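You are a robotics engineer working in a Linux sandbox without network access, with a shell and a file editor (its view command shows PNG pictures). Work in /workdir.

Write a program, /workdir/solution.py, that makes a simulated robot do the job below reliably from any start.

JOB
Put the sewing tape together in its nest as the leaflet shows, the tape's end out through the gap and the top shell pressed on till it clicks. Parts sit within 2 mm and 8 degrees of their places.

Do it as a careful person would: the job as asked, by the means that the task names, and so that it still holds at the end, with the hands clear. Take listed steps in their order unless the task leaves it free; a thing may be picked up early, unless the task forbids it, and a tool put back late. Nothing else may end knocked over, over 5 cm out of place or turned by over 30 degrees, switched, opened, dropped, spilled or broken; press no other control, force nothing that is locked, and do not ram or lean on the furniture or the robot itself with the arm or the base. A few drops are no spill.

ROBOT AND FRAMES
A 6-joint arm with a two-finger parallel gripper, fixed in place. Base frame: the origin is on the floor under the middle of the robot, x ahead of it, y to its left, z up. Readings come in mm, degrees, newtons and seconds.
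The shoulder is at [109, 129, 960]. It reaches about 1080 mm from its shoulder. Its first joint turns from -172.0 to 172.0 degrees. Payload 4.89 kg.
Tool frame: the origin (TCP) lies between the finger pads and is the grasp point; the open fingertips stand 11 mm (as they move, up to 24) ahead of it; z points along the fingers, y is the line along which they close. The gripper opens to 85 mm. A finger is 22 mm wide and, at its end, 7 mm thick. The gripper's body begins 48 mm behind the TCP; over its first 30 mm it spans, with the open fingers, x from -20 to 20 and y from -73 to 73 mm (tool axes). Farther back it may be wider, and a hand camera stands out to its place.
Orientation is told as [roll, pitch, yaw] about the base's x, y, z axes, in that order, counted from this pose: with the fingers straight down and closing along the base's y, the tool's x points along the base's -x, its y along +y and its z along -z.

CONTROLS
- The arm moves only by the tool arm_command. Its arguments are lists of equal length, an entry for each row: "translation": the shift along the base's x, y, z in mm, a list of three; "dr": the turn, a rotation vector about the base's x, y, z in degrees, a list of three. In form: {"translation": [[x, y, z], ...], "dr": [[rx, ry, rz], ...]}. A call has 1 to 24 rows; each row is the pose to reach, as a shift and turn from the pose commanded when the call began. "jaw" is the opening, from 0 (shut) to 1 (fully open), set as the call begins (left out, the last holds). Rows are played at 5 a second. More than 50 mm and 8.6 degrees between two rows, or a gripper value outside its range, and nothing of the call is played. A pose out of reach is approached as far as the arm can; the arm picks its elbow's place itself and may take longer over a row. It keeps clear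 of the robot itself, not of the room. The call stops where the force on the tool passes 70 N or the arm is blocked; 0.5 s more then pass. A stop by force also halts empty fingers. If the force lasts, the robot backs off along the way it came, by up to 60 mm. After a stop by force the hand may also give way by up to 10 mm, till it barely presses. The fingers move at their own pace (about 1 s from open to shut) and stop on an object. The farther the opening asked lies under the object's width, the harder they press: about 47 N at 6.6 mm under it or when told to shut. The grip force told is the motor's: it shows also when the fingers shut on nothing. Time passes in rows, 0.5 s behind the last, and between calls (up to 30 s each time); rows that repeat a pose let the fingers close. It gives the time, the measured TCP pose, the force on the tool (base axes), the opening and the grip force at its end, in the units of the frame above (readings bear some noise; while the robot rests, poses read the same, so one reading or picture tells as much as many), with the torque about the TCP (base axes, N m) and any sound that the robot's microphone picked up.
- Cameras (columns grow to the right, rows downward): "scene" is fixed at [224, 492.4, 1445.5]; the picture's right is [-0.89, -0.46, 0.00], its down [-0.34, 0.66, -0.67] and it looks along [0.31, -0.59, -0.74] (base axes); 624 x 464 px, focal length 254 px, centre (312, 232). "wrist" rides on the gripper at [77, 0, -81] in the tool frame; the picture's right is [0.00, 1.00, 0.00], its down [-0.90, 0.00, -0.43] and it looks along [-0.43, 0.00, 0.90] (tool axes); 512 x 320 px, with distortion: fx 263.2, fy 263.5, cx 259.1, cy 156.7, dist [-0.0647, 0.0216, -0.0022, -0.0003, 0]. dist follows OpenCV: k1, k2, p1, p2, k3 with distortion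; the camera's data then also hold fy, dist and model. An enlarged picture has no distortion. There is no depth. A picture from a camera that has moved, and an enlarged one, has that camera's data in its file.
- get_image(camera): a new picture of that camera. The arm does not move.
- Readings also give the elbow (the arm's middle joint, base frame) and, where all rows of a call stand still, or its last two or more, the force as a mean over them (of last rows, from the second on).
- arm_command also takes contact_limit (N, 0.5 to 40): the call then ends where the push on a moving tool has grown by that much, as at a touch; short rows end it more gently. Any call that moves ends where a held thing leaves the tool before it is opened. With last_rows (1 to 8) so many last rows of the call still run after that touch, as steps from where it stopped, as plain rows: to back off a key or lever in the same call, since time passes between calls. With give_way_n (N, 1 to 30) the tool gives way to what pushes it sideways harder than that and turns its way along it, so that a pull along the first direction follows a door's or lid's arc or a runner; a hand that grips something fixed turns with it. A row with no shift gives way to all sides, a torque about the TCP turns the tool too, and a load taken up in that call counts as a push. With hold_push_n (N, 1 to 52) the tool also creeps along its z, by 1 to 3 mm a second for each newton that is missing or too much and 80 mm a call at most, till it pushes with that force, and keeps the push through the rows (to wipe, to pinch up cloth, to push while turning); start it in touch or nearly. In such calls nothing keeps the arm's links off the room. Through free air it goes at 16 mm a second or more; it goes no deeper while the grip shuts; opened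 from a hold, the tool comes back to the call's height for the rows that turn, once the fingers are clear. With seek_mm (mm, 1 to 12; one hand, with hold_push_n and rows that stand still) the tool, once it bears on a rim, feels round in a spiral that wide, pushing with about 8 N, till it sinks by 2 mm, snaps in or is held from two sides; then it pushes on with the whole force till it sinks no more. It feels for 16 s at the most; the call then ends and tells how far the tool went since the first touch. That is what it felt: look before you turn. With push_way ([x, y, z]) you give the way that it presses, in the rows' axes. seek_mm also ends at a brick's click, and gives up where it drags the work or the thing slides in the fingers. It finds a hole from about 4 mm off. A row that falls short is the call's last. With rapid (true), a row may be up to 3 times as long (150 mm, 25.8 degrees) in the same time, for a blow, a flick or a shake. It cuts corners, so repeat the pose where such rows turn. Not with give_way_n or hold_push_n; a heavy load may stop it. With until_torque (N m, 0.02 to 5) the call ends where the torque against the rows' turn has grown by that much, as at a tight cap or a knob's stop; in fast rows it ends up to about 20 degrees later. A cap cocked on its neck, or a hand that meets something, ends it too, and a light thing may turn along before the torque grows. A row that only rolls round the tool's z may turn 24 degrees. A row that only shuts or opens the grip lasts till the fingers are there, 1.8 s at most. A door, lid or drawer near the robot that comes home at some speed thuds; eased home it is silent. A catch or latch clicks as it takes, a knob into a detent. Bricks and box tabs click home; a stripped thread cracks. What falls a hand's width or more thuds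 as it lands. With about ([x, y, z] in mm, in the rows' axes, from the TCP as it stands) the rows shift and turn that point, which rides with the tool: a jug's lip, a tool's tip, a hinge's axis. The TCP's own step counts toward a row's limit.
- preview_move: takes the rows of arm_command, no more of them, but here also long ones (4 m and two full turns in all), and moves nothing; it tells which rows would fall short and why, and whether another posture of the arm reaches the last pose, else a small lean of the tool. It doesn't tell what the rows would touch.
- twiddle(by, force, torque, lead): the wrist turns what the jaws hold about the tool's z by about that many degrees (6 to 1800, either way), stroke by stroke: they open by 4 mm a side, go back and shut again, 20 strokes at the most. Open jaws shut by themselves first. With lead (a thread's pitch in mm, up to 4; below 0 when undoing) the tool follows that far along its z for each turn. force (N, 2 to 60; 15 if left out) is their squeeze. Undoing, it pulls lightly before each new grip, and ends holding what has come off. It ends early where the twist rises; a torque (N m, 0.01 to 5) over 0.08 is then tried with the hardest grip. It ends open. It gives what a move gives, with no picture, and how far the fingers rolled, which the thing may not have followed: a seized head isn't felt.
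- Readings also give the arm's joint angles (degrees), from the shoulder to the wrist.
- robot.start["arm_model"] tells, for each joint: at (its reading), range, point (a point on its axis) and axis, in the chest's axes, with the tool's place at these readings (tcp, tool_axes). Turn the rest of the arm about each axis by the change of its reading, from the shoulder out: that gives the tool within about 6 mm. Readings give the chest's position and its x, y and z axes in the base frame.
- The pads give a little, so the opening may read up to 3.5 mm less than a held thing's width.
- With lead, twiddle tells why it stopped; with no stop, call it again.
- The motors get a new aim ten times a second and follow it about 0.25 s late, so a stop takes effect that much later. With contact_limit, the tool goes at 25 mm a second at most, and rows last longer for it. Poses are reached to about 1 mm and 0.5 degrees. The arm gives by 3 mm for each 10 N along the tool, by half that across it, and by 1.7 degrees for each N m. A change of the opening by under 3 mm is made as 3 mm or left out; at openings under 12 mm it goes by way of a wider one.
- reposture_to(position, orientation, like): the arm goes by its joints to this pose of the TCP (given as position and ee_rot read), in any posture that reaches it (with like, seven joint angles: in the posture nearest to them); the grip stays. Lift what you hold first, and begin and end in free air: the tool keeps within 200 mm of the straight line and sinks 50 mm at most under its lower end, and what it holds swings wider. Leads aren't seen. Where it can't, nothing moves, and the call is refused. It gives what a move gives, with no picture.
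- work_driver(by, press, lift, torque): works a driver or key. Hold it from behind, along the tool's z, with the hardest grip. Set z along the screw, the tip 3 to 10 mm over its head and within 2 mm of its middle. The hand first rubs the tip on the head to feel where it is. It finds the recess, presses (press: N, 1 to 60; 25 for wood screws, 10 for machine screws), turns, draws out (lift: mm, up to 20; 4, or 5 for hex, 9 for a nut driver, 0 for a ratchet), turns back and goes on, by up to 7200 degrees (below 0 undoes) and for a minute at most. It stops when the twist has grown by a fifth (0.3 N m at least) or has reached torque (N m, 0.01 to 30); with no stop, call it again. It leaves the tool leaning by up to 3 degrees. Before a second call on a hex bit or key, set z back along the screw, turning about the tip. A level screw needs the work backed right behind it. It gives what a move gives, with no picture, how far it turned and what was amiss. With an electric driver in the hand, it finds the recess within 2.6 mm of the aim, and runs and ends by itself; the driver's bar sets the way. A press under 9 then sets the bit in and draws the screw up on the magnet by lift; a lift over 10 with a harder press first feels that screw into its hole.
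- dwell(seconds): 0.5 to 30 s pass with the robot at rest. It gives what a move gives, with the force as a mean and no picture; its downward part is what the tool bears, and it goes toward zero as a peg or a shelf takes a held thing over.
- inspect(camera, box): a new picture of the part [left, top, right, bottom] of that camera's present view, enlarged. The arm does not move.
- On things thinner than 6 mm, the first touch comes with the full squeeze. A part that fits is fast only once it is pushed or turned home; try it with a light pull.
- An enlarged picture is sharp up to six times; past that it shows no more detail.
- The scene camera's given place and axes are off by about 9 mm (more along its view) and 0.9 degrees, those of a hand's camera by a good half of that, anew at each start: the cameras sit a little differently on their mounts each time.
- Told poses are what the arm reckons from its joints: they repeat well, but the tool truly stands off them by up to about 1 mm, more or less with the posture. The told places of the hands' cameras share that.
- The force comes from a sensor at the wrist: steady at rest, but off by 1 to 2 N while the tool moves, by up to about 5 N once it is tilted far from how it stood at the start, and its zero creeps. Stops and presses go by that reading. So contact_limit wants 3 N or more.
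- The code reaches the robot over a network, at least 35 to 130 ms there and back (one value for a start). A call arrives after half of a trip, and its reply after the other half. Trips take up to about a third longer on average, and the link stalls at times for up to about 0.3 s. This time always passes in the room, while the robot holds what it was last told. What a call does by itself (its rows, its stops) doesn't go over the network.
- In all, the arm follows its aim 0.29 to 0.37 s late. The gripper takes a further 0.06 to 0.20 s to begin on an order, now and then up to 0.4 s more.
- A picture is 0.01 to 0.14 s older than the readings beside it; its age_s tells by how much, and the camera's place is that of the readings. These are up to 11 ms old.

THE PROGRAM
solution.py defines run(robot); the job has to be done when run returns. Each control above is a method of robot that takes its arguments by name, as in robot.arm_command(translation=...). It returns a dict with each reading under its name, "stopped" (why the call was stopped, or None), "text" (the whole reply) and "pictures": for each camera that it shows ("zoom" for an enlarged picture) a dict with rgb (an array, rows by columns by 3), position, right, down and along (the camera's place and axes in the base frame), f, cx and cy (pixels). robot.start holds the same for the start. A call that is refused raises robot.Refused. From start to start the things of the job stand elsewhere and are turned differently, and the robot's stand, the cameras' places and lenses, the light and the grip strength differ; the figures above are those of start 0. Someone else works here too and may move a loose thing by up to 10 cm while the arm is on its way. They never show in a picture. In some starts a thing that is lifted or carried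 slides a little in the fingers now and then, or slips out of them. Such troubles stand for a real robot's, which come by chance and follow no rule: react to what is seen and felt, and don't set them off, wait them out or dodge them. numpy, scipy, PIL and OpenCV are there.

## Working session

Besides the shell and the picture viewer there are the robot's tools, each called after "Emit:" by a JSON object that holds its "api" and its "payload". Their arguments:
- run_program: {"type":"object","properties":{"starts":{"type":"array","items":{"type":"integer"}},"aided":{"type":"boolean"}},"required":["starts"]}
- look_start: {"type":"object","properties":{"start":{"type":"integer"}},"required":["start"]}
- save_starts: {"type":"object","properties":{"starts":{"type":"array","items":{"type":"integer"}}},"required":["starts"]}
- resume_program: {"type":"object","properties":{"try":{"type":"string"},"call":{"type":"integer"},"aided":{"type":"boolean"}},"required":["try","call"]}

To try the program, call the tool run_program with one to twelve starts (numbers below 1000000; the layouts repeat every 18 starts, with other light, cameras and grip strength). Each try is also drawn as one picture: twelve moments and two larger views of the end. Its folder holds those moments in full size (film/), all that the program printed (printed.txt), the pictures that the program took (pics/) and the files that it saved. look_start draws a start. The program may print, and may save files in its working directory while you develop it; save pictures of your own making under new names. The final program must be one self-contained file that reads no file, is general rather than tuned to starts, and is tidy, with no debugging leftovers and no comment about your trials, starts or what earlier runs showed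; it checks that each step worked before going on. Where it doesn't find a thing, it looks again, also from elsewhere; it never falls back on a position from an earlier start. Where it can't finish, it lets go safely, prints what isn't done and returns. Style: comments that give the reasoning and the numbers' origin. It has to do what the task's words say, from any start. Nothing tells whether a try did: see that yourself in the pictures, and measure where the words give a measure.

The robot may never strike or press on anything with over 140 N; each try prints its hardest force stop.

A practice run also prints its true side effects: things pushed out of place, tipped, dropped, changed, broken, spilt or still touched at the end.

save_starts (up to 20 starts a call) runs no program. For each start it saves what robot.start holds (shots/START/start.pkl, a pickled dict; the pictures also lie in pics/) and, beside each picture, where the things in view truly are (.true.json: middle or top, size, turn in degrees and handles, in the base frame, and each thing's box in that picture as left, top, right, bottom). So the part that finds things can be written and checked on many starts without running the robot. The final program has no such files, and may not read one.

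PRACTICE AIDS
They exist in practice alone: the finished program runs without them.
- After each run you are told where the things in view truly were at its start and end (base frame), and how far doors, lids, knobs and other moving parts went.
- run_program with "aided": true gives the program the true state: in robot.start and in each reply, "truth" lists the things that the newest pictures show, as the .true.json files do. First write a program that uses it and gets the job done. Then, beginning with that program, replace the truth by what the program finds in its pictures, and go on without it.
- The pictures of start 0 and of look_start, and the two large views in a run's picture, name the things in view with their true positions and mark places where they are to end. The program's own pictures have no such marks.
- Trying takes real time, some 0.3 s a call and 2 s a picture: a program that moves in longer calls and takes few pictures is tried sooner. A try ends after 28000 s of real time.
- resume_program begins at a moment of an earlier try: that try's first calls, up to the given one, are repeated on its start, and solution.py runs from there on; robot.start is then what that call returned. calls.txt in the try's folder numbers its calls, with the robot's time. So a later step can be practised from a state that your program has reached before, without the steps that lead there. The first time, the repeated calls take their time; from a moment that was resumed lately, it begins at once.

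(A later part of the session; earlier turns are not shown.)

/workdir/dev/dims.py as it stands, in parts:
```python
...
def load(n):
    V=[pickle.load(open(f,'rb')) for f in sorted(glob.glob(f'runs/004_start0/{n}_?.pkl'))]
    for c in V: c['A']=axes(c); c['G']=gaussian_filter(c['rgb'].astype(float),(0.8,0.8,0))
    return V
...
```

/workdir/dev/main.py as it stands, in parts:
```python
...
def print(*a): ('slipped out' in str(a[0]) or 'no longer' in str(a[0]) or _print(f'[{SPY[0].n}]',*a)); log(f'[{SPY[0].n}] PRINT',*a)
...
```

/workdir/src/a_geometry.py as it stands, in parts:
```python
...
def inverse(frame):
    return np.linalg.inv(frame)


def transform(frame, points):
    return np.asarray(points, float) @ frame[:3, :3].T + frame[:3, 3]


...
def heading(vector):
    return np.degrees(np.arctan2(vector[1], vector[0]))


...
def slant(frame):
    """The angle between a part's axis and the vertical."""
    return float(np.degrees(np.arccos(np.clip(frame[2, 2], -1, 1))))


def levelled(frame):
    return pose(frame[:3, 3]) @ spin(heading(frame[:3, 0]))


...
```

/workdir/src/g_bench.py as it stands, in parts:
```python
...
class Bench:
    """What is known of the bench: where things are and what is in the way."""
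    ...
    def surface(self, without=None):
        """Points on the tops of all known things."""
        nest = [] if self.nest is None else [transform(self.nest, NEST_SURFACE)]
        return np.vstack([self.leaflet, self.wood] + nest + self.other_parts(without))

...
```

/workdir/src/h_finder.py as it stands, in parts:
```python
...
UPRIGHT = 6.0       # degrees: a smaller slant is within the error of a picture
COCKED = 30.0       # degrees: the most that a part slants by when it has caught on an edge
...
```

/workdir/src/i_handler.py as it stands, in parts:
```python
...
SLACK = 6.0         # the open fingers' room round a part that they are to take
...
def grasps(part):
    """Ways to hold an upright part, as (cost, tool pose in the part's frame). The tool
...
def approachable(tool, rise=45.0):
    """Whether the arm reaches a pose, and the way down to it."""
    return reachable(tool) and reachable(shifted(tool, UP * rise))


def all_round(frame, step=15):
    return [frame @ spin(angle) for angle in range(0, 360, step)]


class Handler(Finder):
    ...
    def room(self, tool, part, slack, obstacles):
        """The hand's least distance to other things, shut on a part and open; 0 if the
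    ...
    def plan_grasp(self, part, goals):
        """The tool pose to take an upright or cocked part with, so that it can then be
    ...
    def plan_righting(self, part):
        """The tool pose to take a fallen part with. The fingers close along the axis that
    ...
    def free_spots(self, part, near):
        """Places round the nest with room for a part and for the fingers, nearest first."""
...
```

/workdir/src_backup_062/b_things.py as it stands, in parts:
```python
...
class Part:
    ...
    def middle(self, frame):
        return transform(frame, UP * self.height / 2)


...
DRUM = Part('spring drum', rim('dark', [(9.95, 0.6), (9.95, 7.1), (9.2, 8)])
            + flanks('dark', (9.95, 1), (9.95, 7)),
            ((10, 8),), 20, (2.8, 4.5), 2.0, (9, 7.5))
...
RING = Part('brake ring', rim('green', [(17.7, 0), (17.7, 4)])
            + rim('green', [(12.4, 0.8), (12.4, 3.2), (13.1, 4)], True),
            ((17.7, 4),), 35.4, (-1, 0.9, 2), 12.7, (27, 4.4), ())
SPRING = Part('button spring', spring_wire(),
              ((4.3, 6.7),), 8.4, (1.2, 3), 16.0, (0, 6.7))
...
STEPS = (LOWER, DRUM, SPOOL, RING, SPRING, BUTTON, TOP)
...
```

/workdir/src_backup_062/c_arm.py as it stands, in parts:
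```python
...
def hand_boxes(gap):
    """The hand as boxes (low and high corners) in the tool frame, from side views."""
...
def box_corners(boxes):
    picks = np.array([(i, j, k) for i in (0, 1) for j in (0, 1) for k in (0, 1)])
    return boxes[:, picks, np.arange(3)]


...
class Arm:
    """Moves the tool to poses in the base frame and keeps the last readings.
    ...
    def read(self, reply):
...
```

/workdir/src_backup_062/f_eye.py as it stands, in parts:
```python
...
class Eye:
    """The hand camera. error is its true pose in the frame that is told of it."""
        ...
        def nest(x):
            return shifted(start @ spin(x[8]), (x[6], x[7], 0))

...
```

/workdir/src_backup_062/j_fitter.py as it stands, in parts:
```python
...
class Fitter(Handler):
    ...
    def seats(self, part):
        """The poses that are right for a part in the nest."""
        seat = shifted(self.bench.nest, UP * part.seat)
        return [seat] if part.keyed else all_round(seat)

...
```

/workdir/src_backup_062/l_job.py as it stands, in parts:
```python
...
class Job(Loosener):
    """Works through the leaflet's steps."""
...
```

```bash
cd /workdir && ls runs | tail -30; for r in 115 117 121 130 132 134; do echo == $r; ls runs/069_start$r | tr '\n' ' '; echo; done; df -h . | tail -1; nproc
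```

```text
062_start99
063_start102
064_start102
065_start102
066_start96
067_start96
068_start104
068_start105
068_start106
068_start107
068_start108
068_start109
068_start110
068_start111
068_start112
068_start113
068_start114
068_start116
069_start115
069_start117
069_start118
069_start119
069_start120
069_start121
069_start126
069_start128
069_start130
069_start131
069_start132
069_start134
== 115
calls.txt film film.png log.txt n001.pkl n002.pkl n003.pkl n004.pkl n005.pkl n006.pkl n007.pkl n008.pkl n009.pkl n010.pkl n011.pkl n012.pkl n013.pkl n014.pkl n015.pkl n016.pkl n017.pkl n018.pkl n019.pkl n020.pkl n021.pkl n022.pkl n023.pkl n024.pkl n025.pkl n026.pkl n027.pkl n028.pkl n029.pkl n030.pkl n031.pkl n032.pkl n033.pkl n034.pkl n035.pkl n036.pkl n037.pkl n038.pkl n039.pkl n040.pkl n041.pkl n042.pkl n043.pkl n044.pkl n045.pkl n046.pkl n047.pkl n048.pkl n049.pkl n050.pkl n051.pkl n052.pkl n053.pkl n054.pkl n055.pkl n056.pkl n057.pkl n058.pkl n059.pkl n060.pkl n061.pkl n062.pkl n063.pkl n064.pkl n065.pkl n066.pkl n067.pkl n068.pkl n069.pkl n070.pkl n071.pkl n072.pkl n073.pkl n074.pkl n075.pkl n076.pkl n077.pkl n078.pkl n079.pkl n080.pkl n081.pkl n082.pkl n083.pkl n084.pkl n085.pkl n086.pkl n087.pkl n088.pkl n089.pkl n090.pkl n091.pkl n092.pkl n093.pkl n094.pkl n095.pkl n096.pkl n097.pkl n098.pkl n099.pkl n100.pkl n1000.pkl n1001.pkl n1002.pkl n1003.pkl n1004.pkl n1005.pkl n1006.pkl n1007.pkl n1008.pkl n1009.pkl n101.pkl n1010.pkl n1011.pkl n1012.pkl n1013.pkl n1014.pkl n1015.pkl n1016.pkl n1017.pkl n1018.pkl n1019.pkl n102.pkl n1020.pkl n1021.pkl n1022.pkl n1023.pkl n1024.pkl n1025.pkl n1026.pkl n1027.pkl n1028.pkl n1029.pkl n103.pkl n1030.pkl n1031.pkl n1032.pkl n1033.pkl n1034.pkl n1035.pkl n1036.pkl n1037.pkl n1038.pkl n1039.pkl n104.pkl n1040.pkl n1041.pkl n1042.pkl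 n1043.pkl n1044.pkl n1045.pkl n1046.pkl n105.pkl n106.pkl n107.pkl n108.pkl n109.pkl n110.pkl n111.pkl n112.pkl n113.pkl n114.pkl n115.pkl n116.pkl n117.pkl n118.pkl n119.pkl n120.pkl n121.pkl n122.pkl n123.pkl n124.pkl n125.pkl n126.pkl n127.pkl n128.pkl n129.pkl n130.pkl n131.pkl n132.pkl n133.pkl n134.pkl n135.pkl n136.pkl n137.pkl n138.pkl n139.pkl n140.pkl n141.pkl n142.pkl n143.pkl n144.pkl n145.pkl n146.pkl n147.pkl n148.pkl n149.pkl n150.pkl n151.pkl n152.pkl n153.pkl n154.pkl n155.pkl n156.pkl n157.pkl n158.pkl n159.pkl n160.pkl n161.pkl n162.pkl n163.pkl n164.pkl n165.pkl n166.pkl n167.pkl n168.pkl n169.pkl n170.pkl n171.pkl n172.pkl n173.pkl n174.pkl n175.pkl n176.pkl n177.pkl n178.pkl n179.pkl n180.pkl n181.pkl n182.pkl n183.pkl n184.pkl n185.pkl n186.pkl n187.pkl n188.pkl n189.pkl n190.pkl n191.pkl n192.pkl n193.pkl n194.pkl n195.pkl n196.pkl n197.pkl n198.pkl n199.pkl n200.pkl n201.pkl n202.pkl n203.pkl n204.pkl n205.pkl n206.pkl n207.pkl n208.pkl n209.pkl n210.pkl n211.pkl n212.pkl n213.pkl n214.pkl n215.pkl n216.pkl n217.pkl n218.pkl n219.pkl n220.pkl n221.pkl n222.pkl n223.pkl n224.pkl n225.pkl n226.pkl n227.pkl n228.pkl n229.pkl n230.pkl n231.pkl n232.pkl n233.pkl n234.pkl n235.pkl n236.pkl n237.pkl n238.pkl n239.pkl n240.pkl n241.pkl n242.pkl n243.pkl n244.pkl n245.pkl n246.pkl n247.pkl n248.pkl n249.pkl n250.pkl n251.pkl n252.pkl n253.pkl n254.pkl n255.pkl n256.pkl n257.pkl n258.pkl n259.pkl n260.pkl n261.pkl n262.pkl n263.pkl n264.pkl n265.pkl n266.pkl n267.pkl n268.pkl n269.pkl n270.pkl n271.pkl n272.pkl n273.pkl n274.pkl n275.pkl n276.pkl n277.pkl n278.pkl n279.pkl n280.pkl n281.pkl n282.pkl n283.pkl n284.pkl n285.pkl n286.pkl n287.pkl n288.pkl n289.pkl n290.pkl n291.pkl n292.pkl n293.pkl n294.pkl n295.pkl n296.pkl n297.pkl n298.pkl n299.pkl n300.pkl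 n301.pkl n302.pkl n303.pkl n304.pkl n305.pkl n306.pkl n307.pkl n308.pkl n309.pkl n310.pkl n311.pkl n312.pkl n313.pkl n314.pkl n315.pkl n316.pkl n317.pkl n318.pkl n319.pkl n320.pkl n321.pkl n322.pkl n323.pkl n324.pkl n325.pkl n326.pkl n327.pkl n328.pkl n329.pkl n330.pkl n331.pkl n332.pkl n333.pkl n334.pkl n335.pkl n336.pkl n337.pkl n338.pkl n339.pkl n340.pkl n341.pkl n342.pkl n343.pkl n344.pkl n345.pkl n346.pkl n347.pkl n348.pkl n349.pkl n350.pkl n351.pkl n352.pkl n353.pkl n354.pkl n355.pkl n356.pkl n357.pkl n358.pkl n359.pkl n360.pkl n361.pkl n362.pkl n363.pkl n364.pkl n365.pkl n366.pkl n367.pkl n368.pkl n369.pkl n370.pkl n371.pkl n372.pkl n373.pkl n374.pkl n375.pkl n376.pkl n377.pkl n378.pkl n379.pkl n380.pkl n381.pkl n382.pkl n383.pkl n384.pkl n385.pkl n386.pkl n387.pkl n388.pkl n389.pkl n390.pkl n391.pkl n392.pkl n393.pkl n394.pkl n395.pkl n396.pkl n397.pkl n398.pkl n399.pkl n400.pkl n401.pkl n402.pkl n403.pkl n404.pkl n405.pkl n406.pkl n407.pkl n408.pkl n409.pkl n410.pkl n411.pkl n412.pkl n413.pkl n414.pkl n415.pkl n416.pkl n417.pkl n418.pkl n419.pkl n420.pkl n421.pkl n422.pkl n423.pkl n424.pkl n425.pkl n426.pkl n427.pkl n428.pkl n429.pkl n430.pkl n431.pkl n432.pkl n433.pkl n434.pkl n435.pkl n436.pkl n437.pkl n438.pkl n439.pkl n440.pkl n441.pkl n442.pkl n443.pkl n444.pkl n445.pkl n446.pkl n447.pkl n448.pkl n449.pkl n450.pkl n451.pkl n452.pkl n453.pkl n454.pkl n455.pkl n456.pkl n457.pkl n458.pkl n459.pkl n460.pkl n461.pkl n462.pkl n463.pkl n464.pkl n465.pkl n466.pkl n467.pkl n468.pkl n469.pkl n470.pkl n471.pkl n472.pkl n473.pkl n474.pkl n475.pkl n476.pkl n477.pkl n478.pkl n479.pkl n480.pkl n481.pkl n482.pkl n483.pkl n484.pkl n485.pkl n486.pkl n487.pkl n488.pkl n489.pkl n490.pkl n491.pkl n492.pkl n493.pkl n494.pkl n495.pkl n496.pkl n497.pkl n498.pkl n499.pkl n500.pkl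 n501.pkl n502.pkl n503.pkl n504.pkl n505.pkl n506.pkl n507.pkl n508.pkl n509.pkl n510.pkl n511.pkl n512.pkl n513.pkl n514.pkl n515.pkl n516.pkl n517.pkl n518.pkl n519.pkl n520.pkl n521.pkl n522.pkl n523.pkl n524.pkl n525.pkl n526.pkl n527.pkl n528.pkl n529.pkl n530.pkl n531.pkl n532.pkl n533.pkl n534.pkl n535.pkl n536.pkl n537.pkl n538.pkl n539.pkl n540.pkl n541.pkl n542.pkl n543.pkl n544.pkl n545.pkl n546.pkl n547.pkl n548.pkl n549.pkl n550.pkl n551.pkl n552.pkl n553.pkl n554.pkl n555.pkl n556.pkl n557.pkl n558.pkl n559.pkl n560.pkl n561.pkl n562.pkl n563.pkl n564.pkl n565.pkl n566.pkl n567.pkl n568.pkl n569.pkl n570.pkl n571.pkl n572.pkl n573.pkl n574.pkl n575.pkl n576.pkl n577.pkl n578.pkl n579.pkl n580.pkl n581.pkl n582.pkl n583.pkl n584.pkl n585.pkl n586.pkl n587.pkl n588.pkl n589.pkl n590.pkl n591.pkl n592.pkl n593.pkl n594.pkl n595.pkl n596.pkl n597.pkl n598.pkl n599.pkl n600.pkl n601.pkl n602.pkl n603.pkl n604.pkl n605.pkl n606.pkl n607.pkl n608.pkl n609.pkl n610.pkl n611.pkl n612.pkl n613.pkl n614.pkl n615.pkl n616.pkl n617.pkl n618.pkl n619.pkl n620.pkl n621.pkl n622.pkl n623.pkl n624.pkl n625.pkl n626.pkl n627.pkl n628.pkl n629.pkl n630.pkl n631.pkl n632.pkl n633.pkl n634.pkl n635.pkl n636.pkl n637.pkl n638.pkl n639.pkl n640.pkl n641.pkl n642.pkl n643.pkl n644.pkl n645.pkl n646.pkl n647.pkl n648.pkl n649.pkl n650.pkl n651.pkl n652.pkl n653.pkl n654.pkl n655.pkl n656.pkl n657.pkl n658.pkl n659.pkl n660.pkl n661.pkl n662.pkl n663.pkl n664.pkl n665.pkl n666.pkl n667.pkl n668.pkl n669.pkl n670.pkl n671.pkl n672.pkl n673.pkl n674.pkl n675.pkl n676.pkl n677.pkl n678.pkl n679.pkl n680.pkl n681.pkl n682.pkl n683.pkl n684.pkl n685.pkl n686.pkl n687.pkl n688.pkl n689.pkl n690.pkl n691.pkl n692.pkl n693.pkl n694.pkl n695.pkl n696.pkl n697.pkl n698.pkl n699.pkl n700.pkl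 n701.pkl n702.pkl n703.pkl n704.pkl n705.pkl n706.pkl n707.pkl n708.pkl n709.pkl n710.pkl n711.pkl n712.pkl n713.pkl n714.pkl n715.pkl n716.pkl n717.pkl n718.pkl n719.pkl n720.pkl n721.pkl n722.pkl n723.pkl n724.pkl n725.pkl n726.pkl n727.pkl n728.pkl n729.pkl n730.pkl n731.pkl n732.pkl n733.pkl n734.pkl n735.pkl n736.pkl n737.pkl n738.pkl n739.pkl n740.pkl n741.pkl n742.pkl n743.pkl n744.pkl n745.pkl n746.pkl n747.pkl n748.pkl n749.pkl n750.pkl n751.pkl n752.pkl n753.pkl n754.pkl n755.pkl n756.pkl n757.pkl n758.pkl n759.pkl n760.pkl n761.pkl n762.pkl n763.pkl n764.pkl n765.pkl n766.pkl n767.pkl n768.pkl n769.pkl n770.pkl n771.pkl n772.pkl n773.pkl n774.pkl n775.pkl n776.pkl n777.pkl n778.pkl n779.pkl n780.pkl n781.pkl n782.pkl n783.pkl n784.pkl n785.pkl n786.pkl n787.pkl n788.pkl n789.pkl n790.pkl n791.pkl n792.pkl n793.pkl n794.pkl n795.pkl n796.pkl n797.pkl n798.pkl n799.pkl n800.pkl n801.pkl n802.pkl n803.pkl n804.pkl n805.pkl n806.pkl n807.pkl n808.pkl n809.pkl n810.pkl n811.pkl n812.pkl n813.pkl n814.pkl n815.pkl n816.pkl n817.pkl n818.pkl n819.pkl n820.pkl n821.pkl n822.pkl n823.pkl n824.pkl n825.pkl n826.pkl n827.pkl n828.pkl n829.pkl n830.pkl n831.pkl n832.pkl n833.pkl n834.pkl n835.pkl n836.pkl n837.pkl n838.pkl n839.pkl n840.pkl n841.pkl n842.pkl n843.pkl n844.pkl n845.pkl n846.pkl n847.pkl n848.pkl n849.pkl n850.pkl n851.pkl n852.pkl n853.pkl n854.pkl n855.pkl n856.pkl n857.pkl n858.pkl n859.pkl n860.pkl n861.pkl n862.pkl n863.pkl n864.pkl n865.pkl n866.pkl n867.pkl n868.pkl n869.pkl n870.pkl n871.pkl n872.pkl n873.pkl n874.pkl n875.pkl n876.pkl n877.pkl n878.pkl n879.pkl n880.pkl n881.pkl n882.pkl n883.pkl n884.pkl n885.pkl n886.pkl n887.pkl n888.pkl n889.pkl n890.pkl n891.pkl n892.pkl n893.pkl n894.pkl n895.pkl n896.pkl n897.pkl n898.pkl n899.pkl n900.pkl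 n901.pkl n902.pkl n903.pkl n904.pkl n905.pkl n906.pkl n907.pkl n908.pkl n909.pkl n910.pkl n911.pkl n912.pkl n913.pkl n914.pkl n915.pkl n916.pkl n917.pkl n918.pkl n919.pkl n920.pkl n921.pkl n922.pkl n923.pkl n924.pkl n925.pkl n926.pkl n927.pkl n928.pkl n929.pkl n930.pkl n931.pkl n932.pkl n933.pkl n934.pkl n935.pkl n936.pkl n937.pkl n938.pkl n939.pkl n940.pkl n941.pkl n942.pkl n943.pkl n944.pkl n945.pkl n946.pkl n947.pkl n948.pkl n949.pkl n950.pkl n951.pkl n952.pkl n953.pkl n954.pkl n955.pkl n956.pkl n957.pkl n958.pkl n959.pkl n960.pkl n961.pkl n962.pkl n963.pkl n964.pkl n965.pkl n966.pkl n967.pkl n968.pkl n969.pkl n970.pkl n971.pkl n972.pkl n973.pkl n974.pkl n975.pkl n976.pkl n977.pkl n978.pkl n979.pkl n980.pkl n981.pkl n982.pkl n983.pkl n984.pkl n985.pkl n986.pkl n987.pkl n988.pkl n989.pkl n990.pkl n991.pkl n992.pkl n993.pkl n994.pkl n995.pkl n996.pkl n997.pkl n998.pkl n999.pkl pics printed.txt solution.py state_1013.pkl state_1033.pkl state_104.pkl state_1047.pkl state_1061.pkl state_1075.pkl state_1095.pkl state_1109.pkl state_1123.pkl state_1137.pkl state_1191.pkl state_1205.pkl state_1219.pkl state_1233.pkl state_1277.pkl state_1291.pkl state_1305.pkl state_1319.pkl state_1339.pkl state_1353.pkl state_1367.pkl state_1381.pkl state_1401.pkl state_1415.pkl state_1429.pkl state_1443.pkl state_1463.pkl state_1477.pkl state_1491.pkl state_1505.pkl state_1525.pkl state_1539.pkl state_1553.pkl state_1567.pkl state_1621.pkl state_1635.pkl state_1649.pkl state_182.pkl state_196.pkl state_217.pkl state_224.pkl state_236.pkl state_250.pkl state_297.pkl state_343.pkl state_357.pkl state_379.pkl state_386.pkl state_401.pkl state_421.pkl state_428.pkl state_442.pkl state_497.pkl state_511.pkl state_531.pkl state_545.pkl state_559.pkl state_573.pkl state_593.pkl state_62.pkl state_641.pkl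 state_655.pkl state_669.pkl state_689.pkl state_737.pkl state_751.pkl state_765.pkl state_785.pkl state_799.pkl state_813.pkl state_82.pkl state_827.pkl state_847.pkl state_861.pkl state_875.pkl state_889.pkl state_909.pkl state_923.pkl state_937.pkl state_951.pkl state_971.pkl state_985.pkl state_999.pkl sv.pkl 
== 117
calls.txt film film.png log.txt n001.pkl n002.pkl n003.pkl n004.pkl n005.pkl n006.pkl n007.pkl n008.pkl n009.pkl n010.pkl n011.pkl n012.pkl n013.pkl n014.pkl n015.pkl n016.pkl n017.pkl n018.pkl n019.pkl n020.pkl n021.pkl n022.pkl n023.pkl n024.pkl n025.pkl n026.pkl n027.pkl n028.pkl n029.pkl n030.pkl n031.pkl n032.pkl n033.pkl n034.pkl n035.pkl n036.pkl n037.pkl n038.pkl n039.pkl n040.pkl n041.pkl n042.pkl n043.pkl n044.pkl n045.pkl n046.pkl n047.pkl n048.pkl n049.pkl n050.pkl n051.pkl n052.pkl n053.pkl n054.pkl n055.pkl n056.pkl n057.pkl n058.pkl n059.pkl n060.pkl n061.pkl n062.pkl n063.pkl n064.pkl n065.pkl n066.pkl n067.pkl n068.pkl n069.pkl n070.pkl n071.pkl n072.pkl n073.pkl n074.pkl n075.pkl n076.pkl n077.pkl n078.pkl n079.pkl n080.pkl n081.pkl n082.pkl n083.pkl n084.pkl n085.pkl n086.pkl n087.pkl n088.pkl n089.pkl n090.pkl n091.pkl n092.pkl n093.pkl n094.pkl n095.pkl n096.pkl n097.pkl n098.pkl n099.pkl n100.pkl n101.pkl n102.pkl n103.pkl n104.pkl n105.pkl n106.pkl n107.pkl n108.pkl n109.pkl n110.pkl n111.pkl n112.pkl n113.pkl n114.pkl n115.pkl n116.pkl n117.pkl n118.pkl n119.pkl n120.pkl n121.pkl n122.pkl n123.pkl n124.pkl n125.pkl n126.pkl n127.pkl n128.pkl n129.pkl n130.pkl n131.pkl n132.pkl n133.pkl n134.pkl n135.pkl n136.pkl n137.pkl n138.pkl n139.pkl n140.pkl n141.pkl n142.pkl n143.pkl n144.pkl n145.pkl n146.pkl n147.pkl n148.pkl n149.pkl n150.pkl n151.pkl n152.pkl n153.pkl n154.pkl n155.pkl n156.pkl n157.pkl n158.pkl n159.pkl n160.pkl n161.pkl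 n162.pkl n163.pkl n164.pkl n165.pkl n166.pkl n167.pkl n168.pkl n169.pkl n170.pkl n171.pkl n172.pkl n173.pkl n174.pkl n175.pkl n176.pkl n177.pkl n178.pkl n179.pkl n180.pkl n181.pkl n182.pkl n183.pkl n184.pkl n185.pkl n186.pkl n187.pkl n188.pkl n189.pkl n190.pkl n191.pkl n192.pkl n193.pkl n194.pkl n195.pkl n196.pkl n197.pkl n198.pkl n199.pkl n200.pkl n201.pkl n202.pkl n203.pkl n204.pkl n205.pkl n206.pkl n207.pkl n208.pkl n209.pkl n210.pkl n211.pkl n212.pkl n213.pkl n214.pkl n215.pkl n216.pkl n217.pkl n218.pkl n219.pkl n220.pkl n221.pkl n222.pkl n223.pkl n224.pkl n225.pkl n226.pkl n227.pkl n228.pkl n229.pkl n230.pkl n231.pkl n232.pkl n233.pkl n234.pkl n235.pkl n236.pkl n237.pkl n238.pkl n239.pkl n240.pkl n241.pkl n242.pkl n243.pkl n244.pkl n245.pkl n246.pkl n247.pkl n248.pkl n249.pkl n250.pkl n251.pkl n252.pkl n253.pkl n254.pkl n255.pkl n256.pkl n257.pkl n258.pkl n259.pkl n260.pkl n261.pkl n262.pkl n263.pkl n264.pkl n265.pkl n266.pkl n267.pkl n268.pkl n269.pkl n270.pkl n271.pkl n272.pkl n273.pkl n274.pkl n275.pkl n276.pkl n277.pkl n278.pkl n279.pkl n280.pkl n281.pkl n282.pkl n283.pkl n284.pkl n285.pkl n286.pkl n287.pkl n288.pkl n289.pkl n290.pkl n291.pkl n292.pkl n293.pkl n294.pkl n295.pkl n296.pkl n297.pkl n298.pkl n299.pkl n300.pkl n301.pkl n302.pkl n303.pkl n304.pkl n305.pkl n306.pkl n307.pkl n308.pkl n309.pkl n310.pkl n311.pkl n312.pkl n313.pkl n314.pkl n315.pkl n316.pkl n317.pkl n318.pkl n319.pkl n320.pkl n321.pkl n322.pkl n323.pkl n324.pkl n325.pkl n326.pkl n327.pkl n328.pkl n329.pkl n330.pkl n331.pkl n332.pkl n333.pkl n334.pkl n335.pkl n336.pkl n337.pkl n338.pkl n339.pkl n340.pkl n341.pkl n342.pkl n343.pkl n344.pkl n345.pkl n346.pkl n347.pkl n348.pkl n349.pkl n350.pkl n351.pkl n352.pkl n353.pkl n354.pkl n355.pkl n356.pkl n357.pkl n358.pkl n359.pkl n360.pkl n361.pkl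 n362.pkl n363.pkl n364.pkl n365.pkl n366.pkl n367.pkl n368.pkl n369.pkl n370.pkl n371.pkl n372.pkl n373.pkl n374.pkl n375.pkl n376.pkl n377.pkl n378.pkl n379.pkl n380.pkl n381.pkl n382.pkl n383.pkl n384.pkl n385.pkl n386.pkl n387.pkl n388.pkl n389.pkl n390.pkl n391.pkl n392.pkl n393.pkl n394.pkl n395.pkl n396.pkl n397.pkl n398.pkl n399.pkl n400.pkl n401.pkl n402.pkl n403.pkl n404.pkl n405.pkl n406.pkl n407.pkl n408.pkl n409.pkl n410.pkl n411.pkl n412.pkl n413.pkl n414.pkl n415.pkl n416.pkl n417.pkl n418.pkl n419.pkl n420.pkl n421.pkl n422.pkl n423.pkl n424.pkl n425.pkl n426.pkl n427.pkl n428.pkl n429.pkl n430.pkl n431.pkl n432.pkl n433.pkl n434.pkl n435.pkl n436.pkl n437.pkl n438.pkl n439.pkl n440.pkl n441.pkl n442.pkl n443.pkl n444.pkl n445.pkl n446.pkl n447.pkl n448.pkl n449.pkl n450.pkl n451.pkl n452.pkl n453.pkl n454.pkl n455.pkl n456.pkl n457.pkl n458.pkl n459.pkl n460.pkl n461.pkl n462.pkl n463.pkl n464.pkl n465.pkl n466.pkl n467.pkl n468.pkl n469.pkl n470.pkl n471.pkl n472.pkl n473.pkl n474.pkl n475.pkl n476.pkl n477.pkl n478.pkl n479.pkl n480.pkl n481.pkl n482.pkl n483.pkl n484.pkl n485.pkl n486.pkl n487.pkl n488.pkl n489.pkl n490.pkl n491.pkl n492.pkl n493.pkl n494.pkl n495.pkl n496.pkl n497.pkl n498.pkl n499.pkl n500.pkl n501.pkl n502.pkl n503.pkl n504.pkl n505.pkl n506.pkl n507.pkl n508.pkl n509.pkl n510.pkl n511.pkl n512.pkl n513.pkl n514.pkl n515.pkl n516.pkl n517.pkl n518.pkl n519.pkl n520.pkl n521.pkl n522.pkl n523.pkl n524.pkl n525.pkl n526.pkl n527.pkl n528.pkl n529.pkl n530.pkl n531.pkl n532.pkl n533.pkl n534.pkl n535.pkl n536.pkl n537.pkl n538.pkl n539.pkl n540.pkl n541.pkl n542.pkl n543.pkl n544.pkl n545.pkl n546.pkl n547.pkl n548.pkl n549.pkl n550.pkl n551.pkl n552.pkl n553.pkl n554.pkl n555.pkl n556.pkl n557.pkl n558.pkl pics printed.txt solution.py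 state_1007.pkl state_1014.pkl state_1024.pkl state_1034.pkl state_1047.pkl state_1053.pkl state_1060.pkl state_1067.pkl state_1083.pkl state_1093.pkl state_1099.pkl state_1106.pkl state_1119.pkl state_1126.pkl state_1136.pkl state_1143.pkl state_1156.pkl state_1166.pkl state_1173.pkl state_1180.pkl state_1193.pkl state_1200.pkl state_1210.pkl state_143.pkl state_164.pkl state_200.pkl state_217.pkl state_234.pkl state_246.pkl state_279.pkl state_298.pkl state_319.pkl state_344.pkl state_358.pkl state_380.pkl state_387.pkl state_401.pkl state_414.pkl state_460.pkl state_479.pkl state_490.pkl state_518.pkl state_532.pkl state_568.pkl state_589.pkl state_596.pkl state_610.pkl state_62.pkl state_632.pkl state_639.pkl state_651.pkl state_658.pkl state_665.pkl state_672.pkl state_688.pkl state_698.pkl state_708.pkl state_715.pkl state_731.pkl state_741.pkl state_751.pkl state_758.pkl state_774.pkl state_781.pkl state_788.pkl state_795.pkl state_808.pkl state_818.pkl state_825.pkl state_832.pkl state_848.pkl state_858.pkl state_868.pkl state_878.pkl state_891.pkl state_901.pkl state_908.pkl state_918.pkl state_931.pkl state_938.pkl state_948.pkl state_958.pkl state_974.pkl state_981.pkl state_987.pkl state_994.pkl sv.pkl 
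< truncated lines 35-40 >
...6.pkl n567.pkl n568.pkl n569.pkl n570.pkl n571.pkl n572.pkl n573.pkl n574.pkl n575.pkl n576.pkl n577.pkl n578.pkl n579.pkl n580.pkl n581.pkl n582.pkl n583.pkl n584.pkl n585.pkl n586.pkl n587.pkl n588.pkl n589.pkl n590.pkl n591.pkl n592.pkl n593.pkl n594.pkl n595.pkl n596.pkl n597.pkl n598.pkl n599.pkl n600.pkl n601.pkl n602.pkl n603.pkl n604.pkl n605.pkl n606.pkl n607.pkl n608.pkl n609.pkl n610.pkl n611.pkl n612.pkl n613.pkl n614.pkl n615.pkl n616.pkl n617.pkl n618.pkl n619.pkl n620.pkl n621.pkl n622.pkl n623.pkl n624.pkl n625.pkl n626.pkl n627.pkl n628.pkl n629.pkl n630.pkl n631.pkl n632.pkl n633.pkl n634.pkl n635.pkl n636.pkl n637.pkl n638.pkl n639.pkl n640.pkl n641.pkl n642.pkl n643.pkl n644.pkl n645.pkl n646.pkl n647.pkl n648.pkl n649.pkl n650.pkl n651.pkl n652.pkl n653.pkl n654.pkl n655.pkl n656.pkl n657.pkl n658.pkl n659.pkl n660.pkl n661.pkl n662.pkl n663.pkl n664.pkl n665.pkl n666.pkl n667.pkl n668.pkl n669.pkl n670.pkl n671.pkl n672.pkl n673.pkl n674.pkl n675.pkl n676.pkl n677.pkl n678.pkl n679.pkl n680.pkl n681.pkl n682.pkl n683.pkl n684.pkl n685.pkl n686.pkl n687.pkl n688.pkl n689.pkl n690.pkl n691.pkl n692.pkl n693.pkl n694.pkl n695.pkl n696.pkl n697.pkl n698.pkl n699.pkl n700.pkl n701.pkl n702.pkl n703.pkl n704.pkl n705.pkl n706.pkl n707.pkl n708.pkl n709.pkl n710.pkl n711.pkl n712.pkl n713.pkl n714.pkl n715.pkl n716.pkl n717.pkl n718.pkl n719.pkl n720.pkl n721.pkl n722.pkl n723.pkl n724.pkl n725.pkl n726.pkl n727.pkl n728.pkl n729.pkl n730.pkl n731.pkl n732.pkl n733.pkl n734.pkl n735.pkl n736.pkl n737.pkl n738.pkl n739.pkl n740.pkl n741.pkl n742.pkl n743.pkl n744.pkl n745.pkl n746.pkl n747.pkl n748.pkl n749.pkl n750.pkl n751.pkl n752.pkl n753.pkl n754.pkl n755.pkl n756.pkl n757.pkl n758.pkl n759.pkl n760.pkl n761.pkl n762.pkl n763.pkl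 n764.pkl n765.pkl n766.pkl n767.pkl n768.pkl n769.pkl n770.pkl n771.pkl n772.pkl n773.pkl n774.pkl n775.pkl n776.pkl n777.pkl n778.pkl n779.pkl n780.pkl n781.pkl n782.pkl n783.pkl n784.pkl n785.pkl n786.pkl n787.pkl n788.pkl n789.pkl n790.pkl n791.pkl n792.pkl n793.pkl n794.pkl n795.pkl n796.pkl n797.pkl n798.pkl n799.pkl n800.pkl n801.pkl n802.pkl n803.pkl n804.pkl n805.pkl n806.pkl n807.pkl n808.pkl n809.pkl n810.pkl n811.pkl n812.pkl n813.pkl n814.pkl n815.pkl n816.pkl n817.pkl n818.pkl n819.pkl n820.pkl n821.pkl n822.pkl n823.pkl n824.pkl n825.pkl n826.pkl n827.pkl n828.pkl n829.pkl n830.pkl n831.pkl n832.pkl n833.pkl n834.pkl n835.pkl n836.pkl n837.pkl n838.pkl n839.pkl n840.pkl n841.pkl n842.pkl n843.pkl n844.pkl n845.pkl n846.pkl n847.pkl n848.pkl n849.pkl n850.pkl n851.pkl n852.pkl n853.pkl n854.pkl n855.pkl n856.pkl n857.pkl n858.pkl n859.pkl n860.pkl n861.pkl n862.pkl n863.pkl n864.pkl n865.pkl n866.pkl n867.pkl n868.pkl n869.pkl n870.pkl n871.pkl n872.pkl n873.pkl n874.pkl n875.pkl n876.pkl n877.pkl n878.pkl n879.pkl n880.pkl n881.pkl n882.pkl n883.pkl n884.pkl n885.pkl n886.pkl n887.pkl n888.pkl n889.pkl n890.pkl n891.pkl n892.pkl n893.pkl n894.pkl n895.pkl n896.pkl n897.pkl n898.pkl n899.pkl n900.pkl n901.pkl n902.pkl n903.pkl n904.pkl n905.pkl n906.pkl n907.pkl n908.pkl n909.pkl n910.pkl n911.pkl n912.pkl n913.pkl n914.pkl n915.pkl n916.pkl n917.pkl n918.pkl n919.pkl n920.pkl n921.pkl n922.pkl n923.pkl n924.pkl n925.pkl n926.pkl n927.pkl n928.pkl n929.pkl n930.pkl n931.pkl n932.pkl n933.pkl n934.pkl n935.pkl n936.pkl n937.pkl n938.pkl n939.pkl n940.pkl n941.pkl n942.pkl n943.pkl n944.pkl n945.pkl n946.pkl n947.pkl n948.pkl n949.pkl n950.pkl n951.pkl n952.pkl n953.pkl n954.pkl n955.pkl n956.pkl n957.pkl n958.pkl n959.pkl n960.pkl n961.pkl n962.pkl n963.pkl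 n964.pkl n965.pkl n966.pkl n967.pkl n968.pkl n969.pkl n970.pkl n971.pkl n972.pkl n973.pkl n974.pkl n975.pkl n976.pkl n977.pkl n978.pkl n979.pkl n980.pkl n981.pkl n982.pkl n983.pkl n984.pkl n985.pkl n986.pkl n987.pkl n988.pkl n989.pkl n990.pkl n991.pkl n992.pkl n993.pkl n994.pkl n995.pkl n996.pkl n997.pkl n998.pkl n999.pkl pics printed.txt solution.py state_1007.pkl state_1036.pkl state_1050.pkl state_106.pkl state_1064.pkl state_1078.pkl state_1107.pkl state_1121.pkl state_113.pkl state_1135.pkl state_1149.pkl state_1178.pkl state_1192.pkl state_1206.pkl state_1220.pkl state_1249.pkl state_1263.pkl state_127.pkl state_1277.pkl state_1291.pkl state_1320.pkl state_1334.pkl state_1348.pkl state_1362.pkl state_1391.pkl state_1405.pkl state_141.pkl state_1419.pkl state_1433.pkl state_1462.pkl state_1476.pkl state_155.pkl state_184.pkl state_198.pkl state_212.pkl state_226.pkl state_255.pkl state_269.pkl state_283.pkl state_297.pkl state_326.pkl state_340.pkl state_354.pkl state_368.pkl state_397.pkl state_411.pkl state_425.pkl state_439.pkl state_468.pkl state_482.pkl state_496.pkl state_510.pkl state_539.pkl state_553.pkl state_567.pkl state_581.pkl state_610.pkl state_62.pkl state_624.pkl state_638.pkl state_652.pkl state_681.pkl state_695.pkl state_709.pkl state_723.pkl state_752.pkl state_766.pkl state_780.pkl state_794.pkl state_823.pkl state_837.pkl state_85.pkl state_851.pkl state_865.pkl state_894.pkl state_908.pkl state_922.pkl state_936.pkl state_965.pkl state_979.pkl state_993.pkl sv.pkl 
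== 134
calls.txt film film.png log.txt n001.pkl n002.pkl n003.pkl n004.pkl n005.pkl n006.pkl n007.pkl n008.pkl n009.pkl n010.pkl n011.pkl n012.pkl n013.pkl n014.pkl n015.pkl n016.pkl n017.pkl n018.pkl n019.pkl n020.pkl n021.pkl n022.pkl n023.pkl n024.pkl n025.pkl n026.pkl n027.pkl n028.pkl n029.pkl n030.pkl n031.pkl n032.pkl n033.pkl n034.pkl n035.pkl n036.pkl n037.pkl n038.pkl n039.pkl n040.pkl n041.pkl n042.pkl n043.pkl n044.pkl n045.pkl n046.pkl n047.pkl n048.pkl n049.pkl n050.pkl n051.pkl n052.pkl n053.pkl n054.pkl n055.pkl n056.pkl n057.pkl n058.pkl n059.pkl n060.pkl n061.pkl n062.pkl n063.pkl n064.pkl n065.pkl n066.pkl n067.pkl n068.pkl n069.pkl n070.pkl n071.pkl n072.pkl n073.pkl n074.pkl n075.pkl n076.pkl n077.pkl n078.pkl n079.pkl n080.pkl n081.pkl n082.pkl n083.pkl n084.pkl n085.pkl n086.pkl n087.pkl n088.pkl n089.pkl n090.pkl n091.pkl n092.pkl n093.pkl n094.pkl n095.pkl n096.pkl n097.pkl n098.pkl n099.pkl n100.pkl n101.pkl n102.pkl n103.pkl n104.pkl n105.pkl n106.pkl n107.pkl n108.pkl n109.pkl n110.pkl n111.pkl n112.pkl n113.pkl n114.pkl n115.pkl n116.pkl n117.pkl n118.pkl n119.pkl n120.pkl n121.pkl n122.pkl n123.pkl n124.pkl n125.pkl n126.pkl n127.pkl n128.pkl n129.pkl n130.pkl n131.pkl n132.pkl n133.pkl n134.pkl n135.pkl n136.pkl n137.pkl n138.pkl n139.pkl n140.pkl n141.pkl n142.pkl n143.pkl n144.pkl n145.pkl n146.pkl n147.pkl n148.pkl n149.pkl n150.pkl n151.pkl n152.pkl n153.pkl n154.pkl n155.pkl n156.pkl n157.pkl n158.pkl n159.pkl n160.pkl n161.pkl n162.pkl n163.pkl n164.pkl n165.pkl n166.pkl n167.pkl n168.pkl n169.pkl n170.pkl n171.pkl n172.pkl n173.pkl n174.pkl n175.pkl n176.pkl n177.pkl n178.pkl n179.pkl n180.pkl n181.pkl n182.pkl n183.pkl n184.pkl n185.pkl n186.pkl n187.pkl n188.pkl n189.pkl n190.pkl n191.pkl n192.pkl n193.pkl n194.pkl n195.pkl n196.pkl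 n197.pkl n198.pkl n199.pkl n200.pkl n201.pkl n202.pkl n203.pkl n204.pkl n205.pkl n206.pkl n207.pkl n208.pkl n209.pkl n210.pkl n211.pkl n212.pkl n213.pkl n214.pkl n215.pkl n216.pkl n217.pkl n218.pkl n219.pkl n220.pkl n221.pkl n222.pkl n223.pkl n224.pkl n225.pkl n226.pkl n227.pkl n228.pkl n229.pkl n230.pkl n231.pkl n232.pkl n233.pkl n234.pkl n235.pkl n236.pkl n237.pkl n238.pkl n239.pkl n240.pkl n241.pkl n242.pkl n243.pkl n244.pkl n245.pkl n246.pkl n247.pkl n248.pkl n249.pkl n250.pkl n251.pkl n252.pkl n253.pkl n254.pkl n255.pkl n256.pkl n257.pkl n258.pkl n259.pkl n260.pkl n261.pkl n262.pkl n263.pkl n264.pkl n265.pkl n266.pkl n267.pkl n268.pkl n269.pkl n270.pkl n271.pkl n272.pkl n273.pkl n274.pkl n275.pkl n276.pkl n277.pkl n278.pkl n279.pkl n280.pkl n281.pkl n282.pkl n283.pkl n284.pkl n285.pkl n286.pkl n287.pkl n288.pkl n289.pkl n290.pkl n291.pkl n292.pkl n293.pkl n294.pkl n295.pkl n296.pkl n297.pkl n298.pkl n299.pkl n300.pkl n301.pkl n302.pkl n303.pkl n304.pkl n305.pkl n306.pkl n307.pkl n308.pkl n309.pkl n310.pkl n311.pkl n312.pkl n313.pkl n314.pkl n315.pkl n316.pkl n317.pkl n318.pkl n319.pkl n320.pkl n321.pkl n322.pkl n323.pkl n324.pkl n325.pkl n326.pkl n327.pkl n328.pkl n329.pkl n330.pkl n331.pkl n332.pkl n333.pkl n334.pkl n335.pkl n336.pkl n337.pkl n338.pkl n339.pkl n340.pkl n341.pkl n342.pkl n343.pkl n344.pkl n345.pkl n346.pkl n347.pkl n348.pkl n349.pkl n350.pkl n351.pkl n352.pkl n353.pkl n354.pkl n355.pkl n356.pkl n357.pkl n358.pkl n359.pkl n360.pkl n361.pkl n362.pkl n363.pkl n364.pkl n365.pkl n366.pkl n367.pkl n368.pkl n369.pkl n370.pkl n371.pkl n372.pkl n373.pkl n374.pkl n375.pkl n376.pkl n377.pkl n378.pkl n379.pkl n380.pkl n381.pkl n382.pkl n383.pkl n384.pkl n385.pkl n386.pkl n387.pkl n388.pkl n389.pkl n390.pkl n391.pkl n392.pkl n393.pkl n394.pkl n395.pkl n396.pkl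 n397.pkl n398.pkl n399.pkl n400.pkl n401.pkl n402.pkl n403.pkl n404.pkl n405.pkl n406.pkl n407.pkl n408.pkl n409.pkl n410.pkl n411.pkl n412.pkl n413.pkl n414.pkl n415.pkl n416.pkl n417.pkl n418.pkl n419.pkl n420.pkl n421.pkl n422.pkl n423.pkl n424.pkl n425.pkl n426.pkl n427.pkl n428.pkl n429.pkl n430.pkl n431.pkl n432.pkl n433.pkl n434.pkl n435.pkl n436.pkl n437.pkl n438.pkl n439.pkl n440.pkl n441.pkl n442.pkl n443.pkl n444.pkl n445.pkl n446.pkl n447.pkl n448.pkl n449.pkl n450.pkl n451.pkl n452.pkl n453.pkl n454.pkl n455.pkl n456.pkl n457.pkl n458.pkl n459.pkl n460.pkl n461.pkl n462.pkl n463.pkl n464.pkl n465.pkl n466.pkl n467.pkl n468.pkl n469.pkl n470.pkl n471.pkl n472.pkl n473.pkl n474.pkl n475.pkl n476.pkl n477.pkl n478.pkl n479.pkl n480.pkl n481.pkl n482.pkl n483.pkl n484.pkl n485.pkl n486.pkl n487.pkl n488.pkl n489.pkl n490.pkl n491.pkl n492.pkl n493.pkl n494.pkl n495.pkl n496.pkl n497.pkl n498.pkl n499.pkl n500.pkl n501.pkl n502.pkl n503.pkl n504.pkl n505.pkl n506.pkl n507.pkl n508.pkl n509.pkl n510.pkl n511.pkl n512.pkl n513.pkl n514.pkl n515.pkl n516.pkl n517.pkl n518.pkl n519.pkl n520.pkl n521.pkl n522.pkl n523.pkl n524.pkl n525.pkl n526.pkl n527.pkl n528.pkl n529.pkl n530.pkl n531.pkl n532.pkl n533.pkl n534.pkl n535.pkl n536.pkl n537.pkl n538.pkl n539.pkl n540.pkl n541.pkl n542.pkl n543.pkl n544.pkl n545.pkl n546.pkl n547.pkl n548.pkl n549.pkl n550.pkl n551.pkl n552.pkl n553.pkl n554.pkl n555.pkl n556.pkl n557.pkl n558.pkl n559.pkl n560.pkl n561.pkl n562.pkl n563.pkl n564.pkl n565.pkl n566.pkl n567.pkl n568.pkl n569.pkl n570.pkl n571.pkl n572.pkl n573.pkl n574.pkl n575.pkl n576.pkl n577.pkl n578.pkl n579.pkl n580.pkl n581.pkl n582.pkl n583.pkl n584.pkl n585.pkl n586.pkl n587.pkl n588.pkl n589.pkl n590.pkl n591.pkl n592.pkl n593.pkl n594.pkl n595.pkl n596.pkl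 n597.pkl n598.pkl n599.pkl n600.pkl n601.pkl n602.pkl n603.pkl n604.pkl n605.pkl n606.pkl n607.pkl n608.pkl n609.pkl n610.pkl n611.pkl n612.pkl n613.pkl n614.pkl n615.pkl n616.pkl n617.pkl n618.pkl n619.pkl n620.pkl n621.pkl n622.pkl n623.pkl n624.pkl n625.pkl n626.pkl n627.pkl n628.pkl n629.pkl n630.pkl n631.pkl n632.pkl n633.pkl n634.pkl n635.pkl n636.pkl n637.pkl n638.pkl n639.pkl n640.pkl n641.pkl n642.pkl n643.pkl n644.pkl n645.pkl n646.pkl n647.pkl n648.pkl n649.pkl n650.pkl n651.pkl n652.pkl n653.pkl n654.pkl n655.pkl n656.pkl n657.pkl n658.pkl n659.pkl n660.pkl n661.pkl n662.pkl n663.pkl n664.pkl n665.pkl n666.pkl n667.pkl n668.pkl n669.pkl n670.pkl n671.pkl n672.pkl n673.pkl n674.pkl n675.pkl n676.pkl n677.pkl n678.pkl n679.pkl n680.pkl n681.pkl n682.pkl n683.pkl n684.pkl n685.pkl n686.pkl n687.pkl n688.pkl n689.pkl n690.pkl n691.pkl n692.pkl n693.pkl n694.pkl n695.pkl n696.pkl n697.pkl n698.pkl n699.pkl n700.pkl n701.pkl n702.pkl n703.pkl n704.pkl n705.pkl n706.pkl n707.pkl n708.pkl n709.pkl n710.pkl n711.pkl n712.pkl n713.pkl n714.pkl n715.pkl n716.pkl pics printed.txt solution.py state_100.pkl state_1008.pkl state_1025.pkl state_1043.pkl state_1066.pkl state_1084.pkl state_1099.pkl state_1113.pkl state_1177.pkl state_1191.pkl state_1216.pkl state_122.pkl state_1230.pkl state_1270.pkl state_129.pkl state_1291.pkl state_1305.pkl state_1333.pkl state_151.pkl state_158.pkl state_172.pkl state_194.pkl state_201.pkl state_221.pkl state_228.pkl state_235.pkl state_276.pkl state_294.pkl state_315.pkl state_362.pkl state_380.pkl state_398.pkl state_422.pkl state_440.pkl state_458.pkl state_476.pkl state_500.pkl state_518.pkl state_536.pkl state_554.pkl state_578.pkl state_596.pkl state_614.pkl state_63.pkl state_632.pkl state_656.pkl state_674.pkl state_692.pkl state_713.pkl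 state_736.pkl state_751.pkl state_765.pkl state_812.pkl state_836.pkl state_854.pkl state_86.pkl state_872.pkl state_890.pkl state_914.pkl state_932.pkl state_951.pkl state_967.pkl state_991.pkl sv.pkl 
/dev/vda        252G   21G   61G  26% /
2
```

```bash
cd /workdir && cp -r src src_backup_069 && cat > /tmp/w/st.py <<'EOF'
# offline job from a state file
import sys,pickle,glob,os,re,importlib.util,subprocess,numpy as np
src=''.join(open(f).read() for f in sorted(glob.glob('/workdir/src/[a-z]_*.py')))
exec(compile(src,'sol','exec'))
np.set_printoptions(precision=2,suppress=True,linewidth=200)
P={p.name:p for p in STEPS}
def states(run): return sorted(int(re.findall(r'state_(\d+)',f)[0]) for f in glob.glob(f'/workdir/runs/{run}/state_*.pkl'))
def offline(run,n):
    n=min(s for s in states(run) if s>=n)
    d=pickle.load(open(f'/workdir/runs/{run}/state_{n}.pkl','rb'))
    job=Job.__new__(Job); job.arm=Arm.__new__(Arm); job.arm.aim=job.arm.tool=d['aim']; job.arm.gap=20
    job.eye=Eye.__new__(Eye); job.eye.__dict__.update(d['eye'],arm=job.arm)
    job.bench=Bench(); job.bench.__dict__.update(d['bench']); job.bench.seated=[P[n] for n in d['bench']['seated']]; job.bench.places={P[n]:f for n,f in d['bench']['places'].items()}
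    job.__dict__.update(d['job']); job.held=None; job.T=d['T']; job.n=n
    return job
def fs(F): return '%s axis-heading %.1f slant %.1f'%(F[:3,3],heading(F[:3,2]),slant(F))
TN={'lower shell':'lower tape shell','spring drum':'spring drum','spool':'tape spool','brake ring':'brake ring','button spring':'button spring','rewind button':'rewind button','top shell':'top tape shell'}
CASES=[('069_start115',490,SPRING),('069_start117',630,SPRING),('069_start121',610,SPRING),('069_start130',240,RING),('069_start132',140,DRUM),('069_start134',380,SPRING)]
EOF
cat > /tmp/w/c1.py <<'EOF'
exec(open('/tmp/w/st.py').read())
import time
for run,n,part in CASES:
    j=offline(run,n); F=j.bench.places[part]; t=j.T[TN[part.name]]
    print(run,j.n,part.name,fs(F),'in nest frame',transform(inverse(j.bench.nest),part.middle(F)),'true',t['centre'],t['yaw'],t['tilt'],len(j.bench.seated))
    t0=time.time()
    if slant(F)<COCKED: print('   grasp',j.plan_grasp(part,all_round(j.free_spots(part,F)[0],30)) is not None)
    if slant(F)>UPRIGHT: print('   right',j.plan_righting(part) is not None)
    print('   %.1fs'%(time.time()-t0))
EOF
python3 /tmp/w/c1.py
```

```text
069_start115 497 button spring [776.74 286.04 734.61] axis-heading 153.0 slant 90.7 in nest frame [-67.72 -36.54  -7.11] true [773.0, 288.0, 734.0] -115.0 90 4
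   right False
   0.1s
069_start117 632 button spring [729.39 229.72 742.46] axis-heading -174.9 slant 0.1 in nest frame [-10.14 -30.05   4.33] true [730.0, 230.0, 745.0] -128.0 0 4
   grasp False
   5.4s
069_start121 622 button spring [629.87 260.29 742.38] axis-heading -21.5 slant 0.0 in nest frame [  9.41 -31.     3.35] true [629.0, 261.0, 745.0] -171.0 0 4
   grasp False
   5.5s
069_start130 248 brake ring [984.83 209.75 737.07] axis-heading -158.3 slant 31.3 in nest frame [ 10.61 123.85  -1.8 ] true [984.0, 209.0, 741.0] 13.0 32 3
   right False
   0.1s
069_start132 141 spring drum [751.3  279.46 752.2 ] axis-heading -46.6 slant 85.9 in nest frame [-6.17 -5.54 11.41] true [754.0, 277.0, 754.0] -137.0 90 1
   right False
   0.0s
069_start134 380 button spring [1076.24  279.25  730.03] axis-heading -156.0 slant 1.0 in nest frame [-62.28 264.99  -8.5 ] true [1076.0, 279.0, 733.0] -150.0 0 4
   grasp False
   0.2s
```

```bash
cd /workdir && cat > /tmp/w/c2.py <<'EOF'
exec(open('/tmp/w/st.py').read())
j=offline('069_start134',380); part=SPRING; F=j.bench.places[part]; print(j.bench.height,j.bench.nest[:3,3])
base=levelled(F); obs=j.bench.surface(without=part)
for cost,g in grasps(part):
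    T=[t@g for t in all_round(base,5)]
    a=[t for t in T if approachable(t)]
    if a: print(round(cost,1),len(a),'min stretch',round(min(map(stretch,T))),'low',transform(a[0],box_corners(hand_boxes(part.width)))[...,2].min(),'room',max(j.room(t,part,SLACK,obs) for t in a))
print(j.plan_grasp(part,j.seats(part)) is not None)
EOF
python3 /tmp/w/c2.py; grep -E "PRINT|DROP" runs/069_start134/log.txt | cut -c1-90 | awk '{k=$0; sub(/^\[[0-9]+\]/,"",k); if(k!=p) print; p=k}' | head -30
```

```text
729.8781988784633 [810.43 220.27 741.88]
False
[99] DROP lower shell [775.52 104.28 768.11]
[100] PRINT the lower shell slipped out of the fingers; trying again
[171] DROP spool [632.03 194.44 770.57]
[172] PRINT the spool slipped out of the fingers; trying again
[235] PRINT the button spring is no longer where it was; trying again
[276] PRINT there is no room to grip the button spring; trying again
[713] PRINT the button spring is no longer where it was; trying again
[736] PRINT there is no room to grip the button spring; trying again
[991] PRINT the button spring is no longer where it was; trying again
[1008] PRINT there is no room to grip the button spring; trying again
[1043] PRINT the button spring is no longer where it was; trying again
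[1066] PRINT there is no room to grip the button spring; trying again
[1190] DROP button spring [877.31 237.85 771.8 ]
[1191] PRINT the button spring slipped out of the fingers; trying again
[1229] DROP rewind button [829.97 176.77 772.65]
[1230] PRINT the rewind button slipped out of the fingers; trying again
[1355] PRINT The sewing tape is put together and its top shell is pressed home.
[1356] PRINT cpu 960
```

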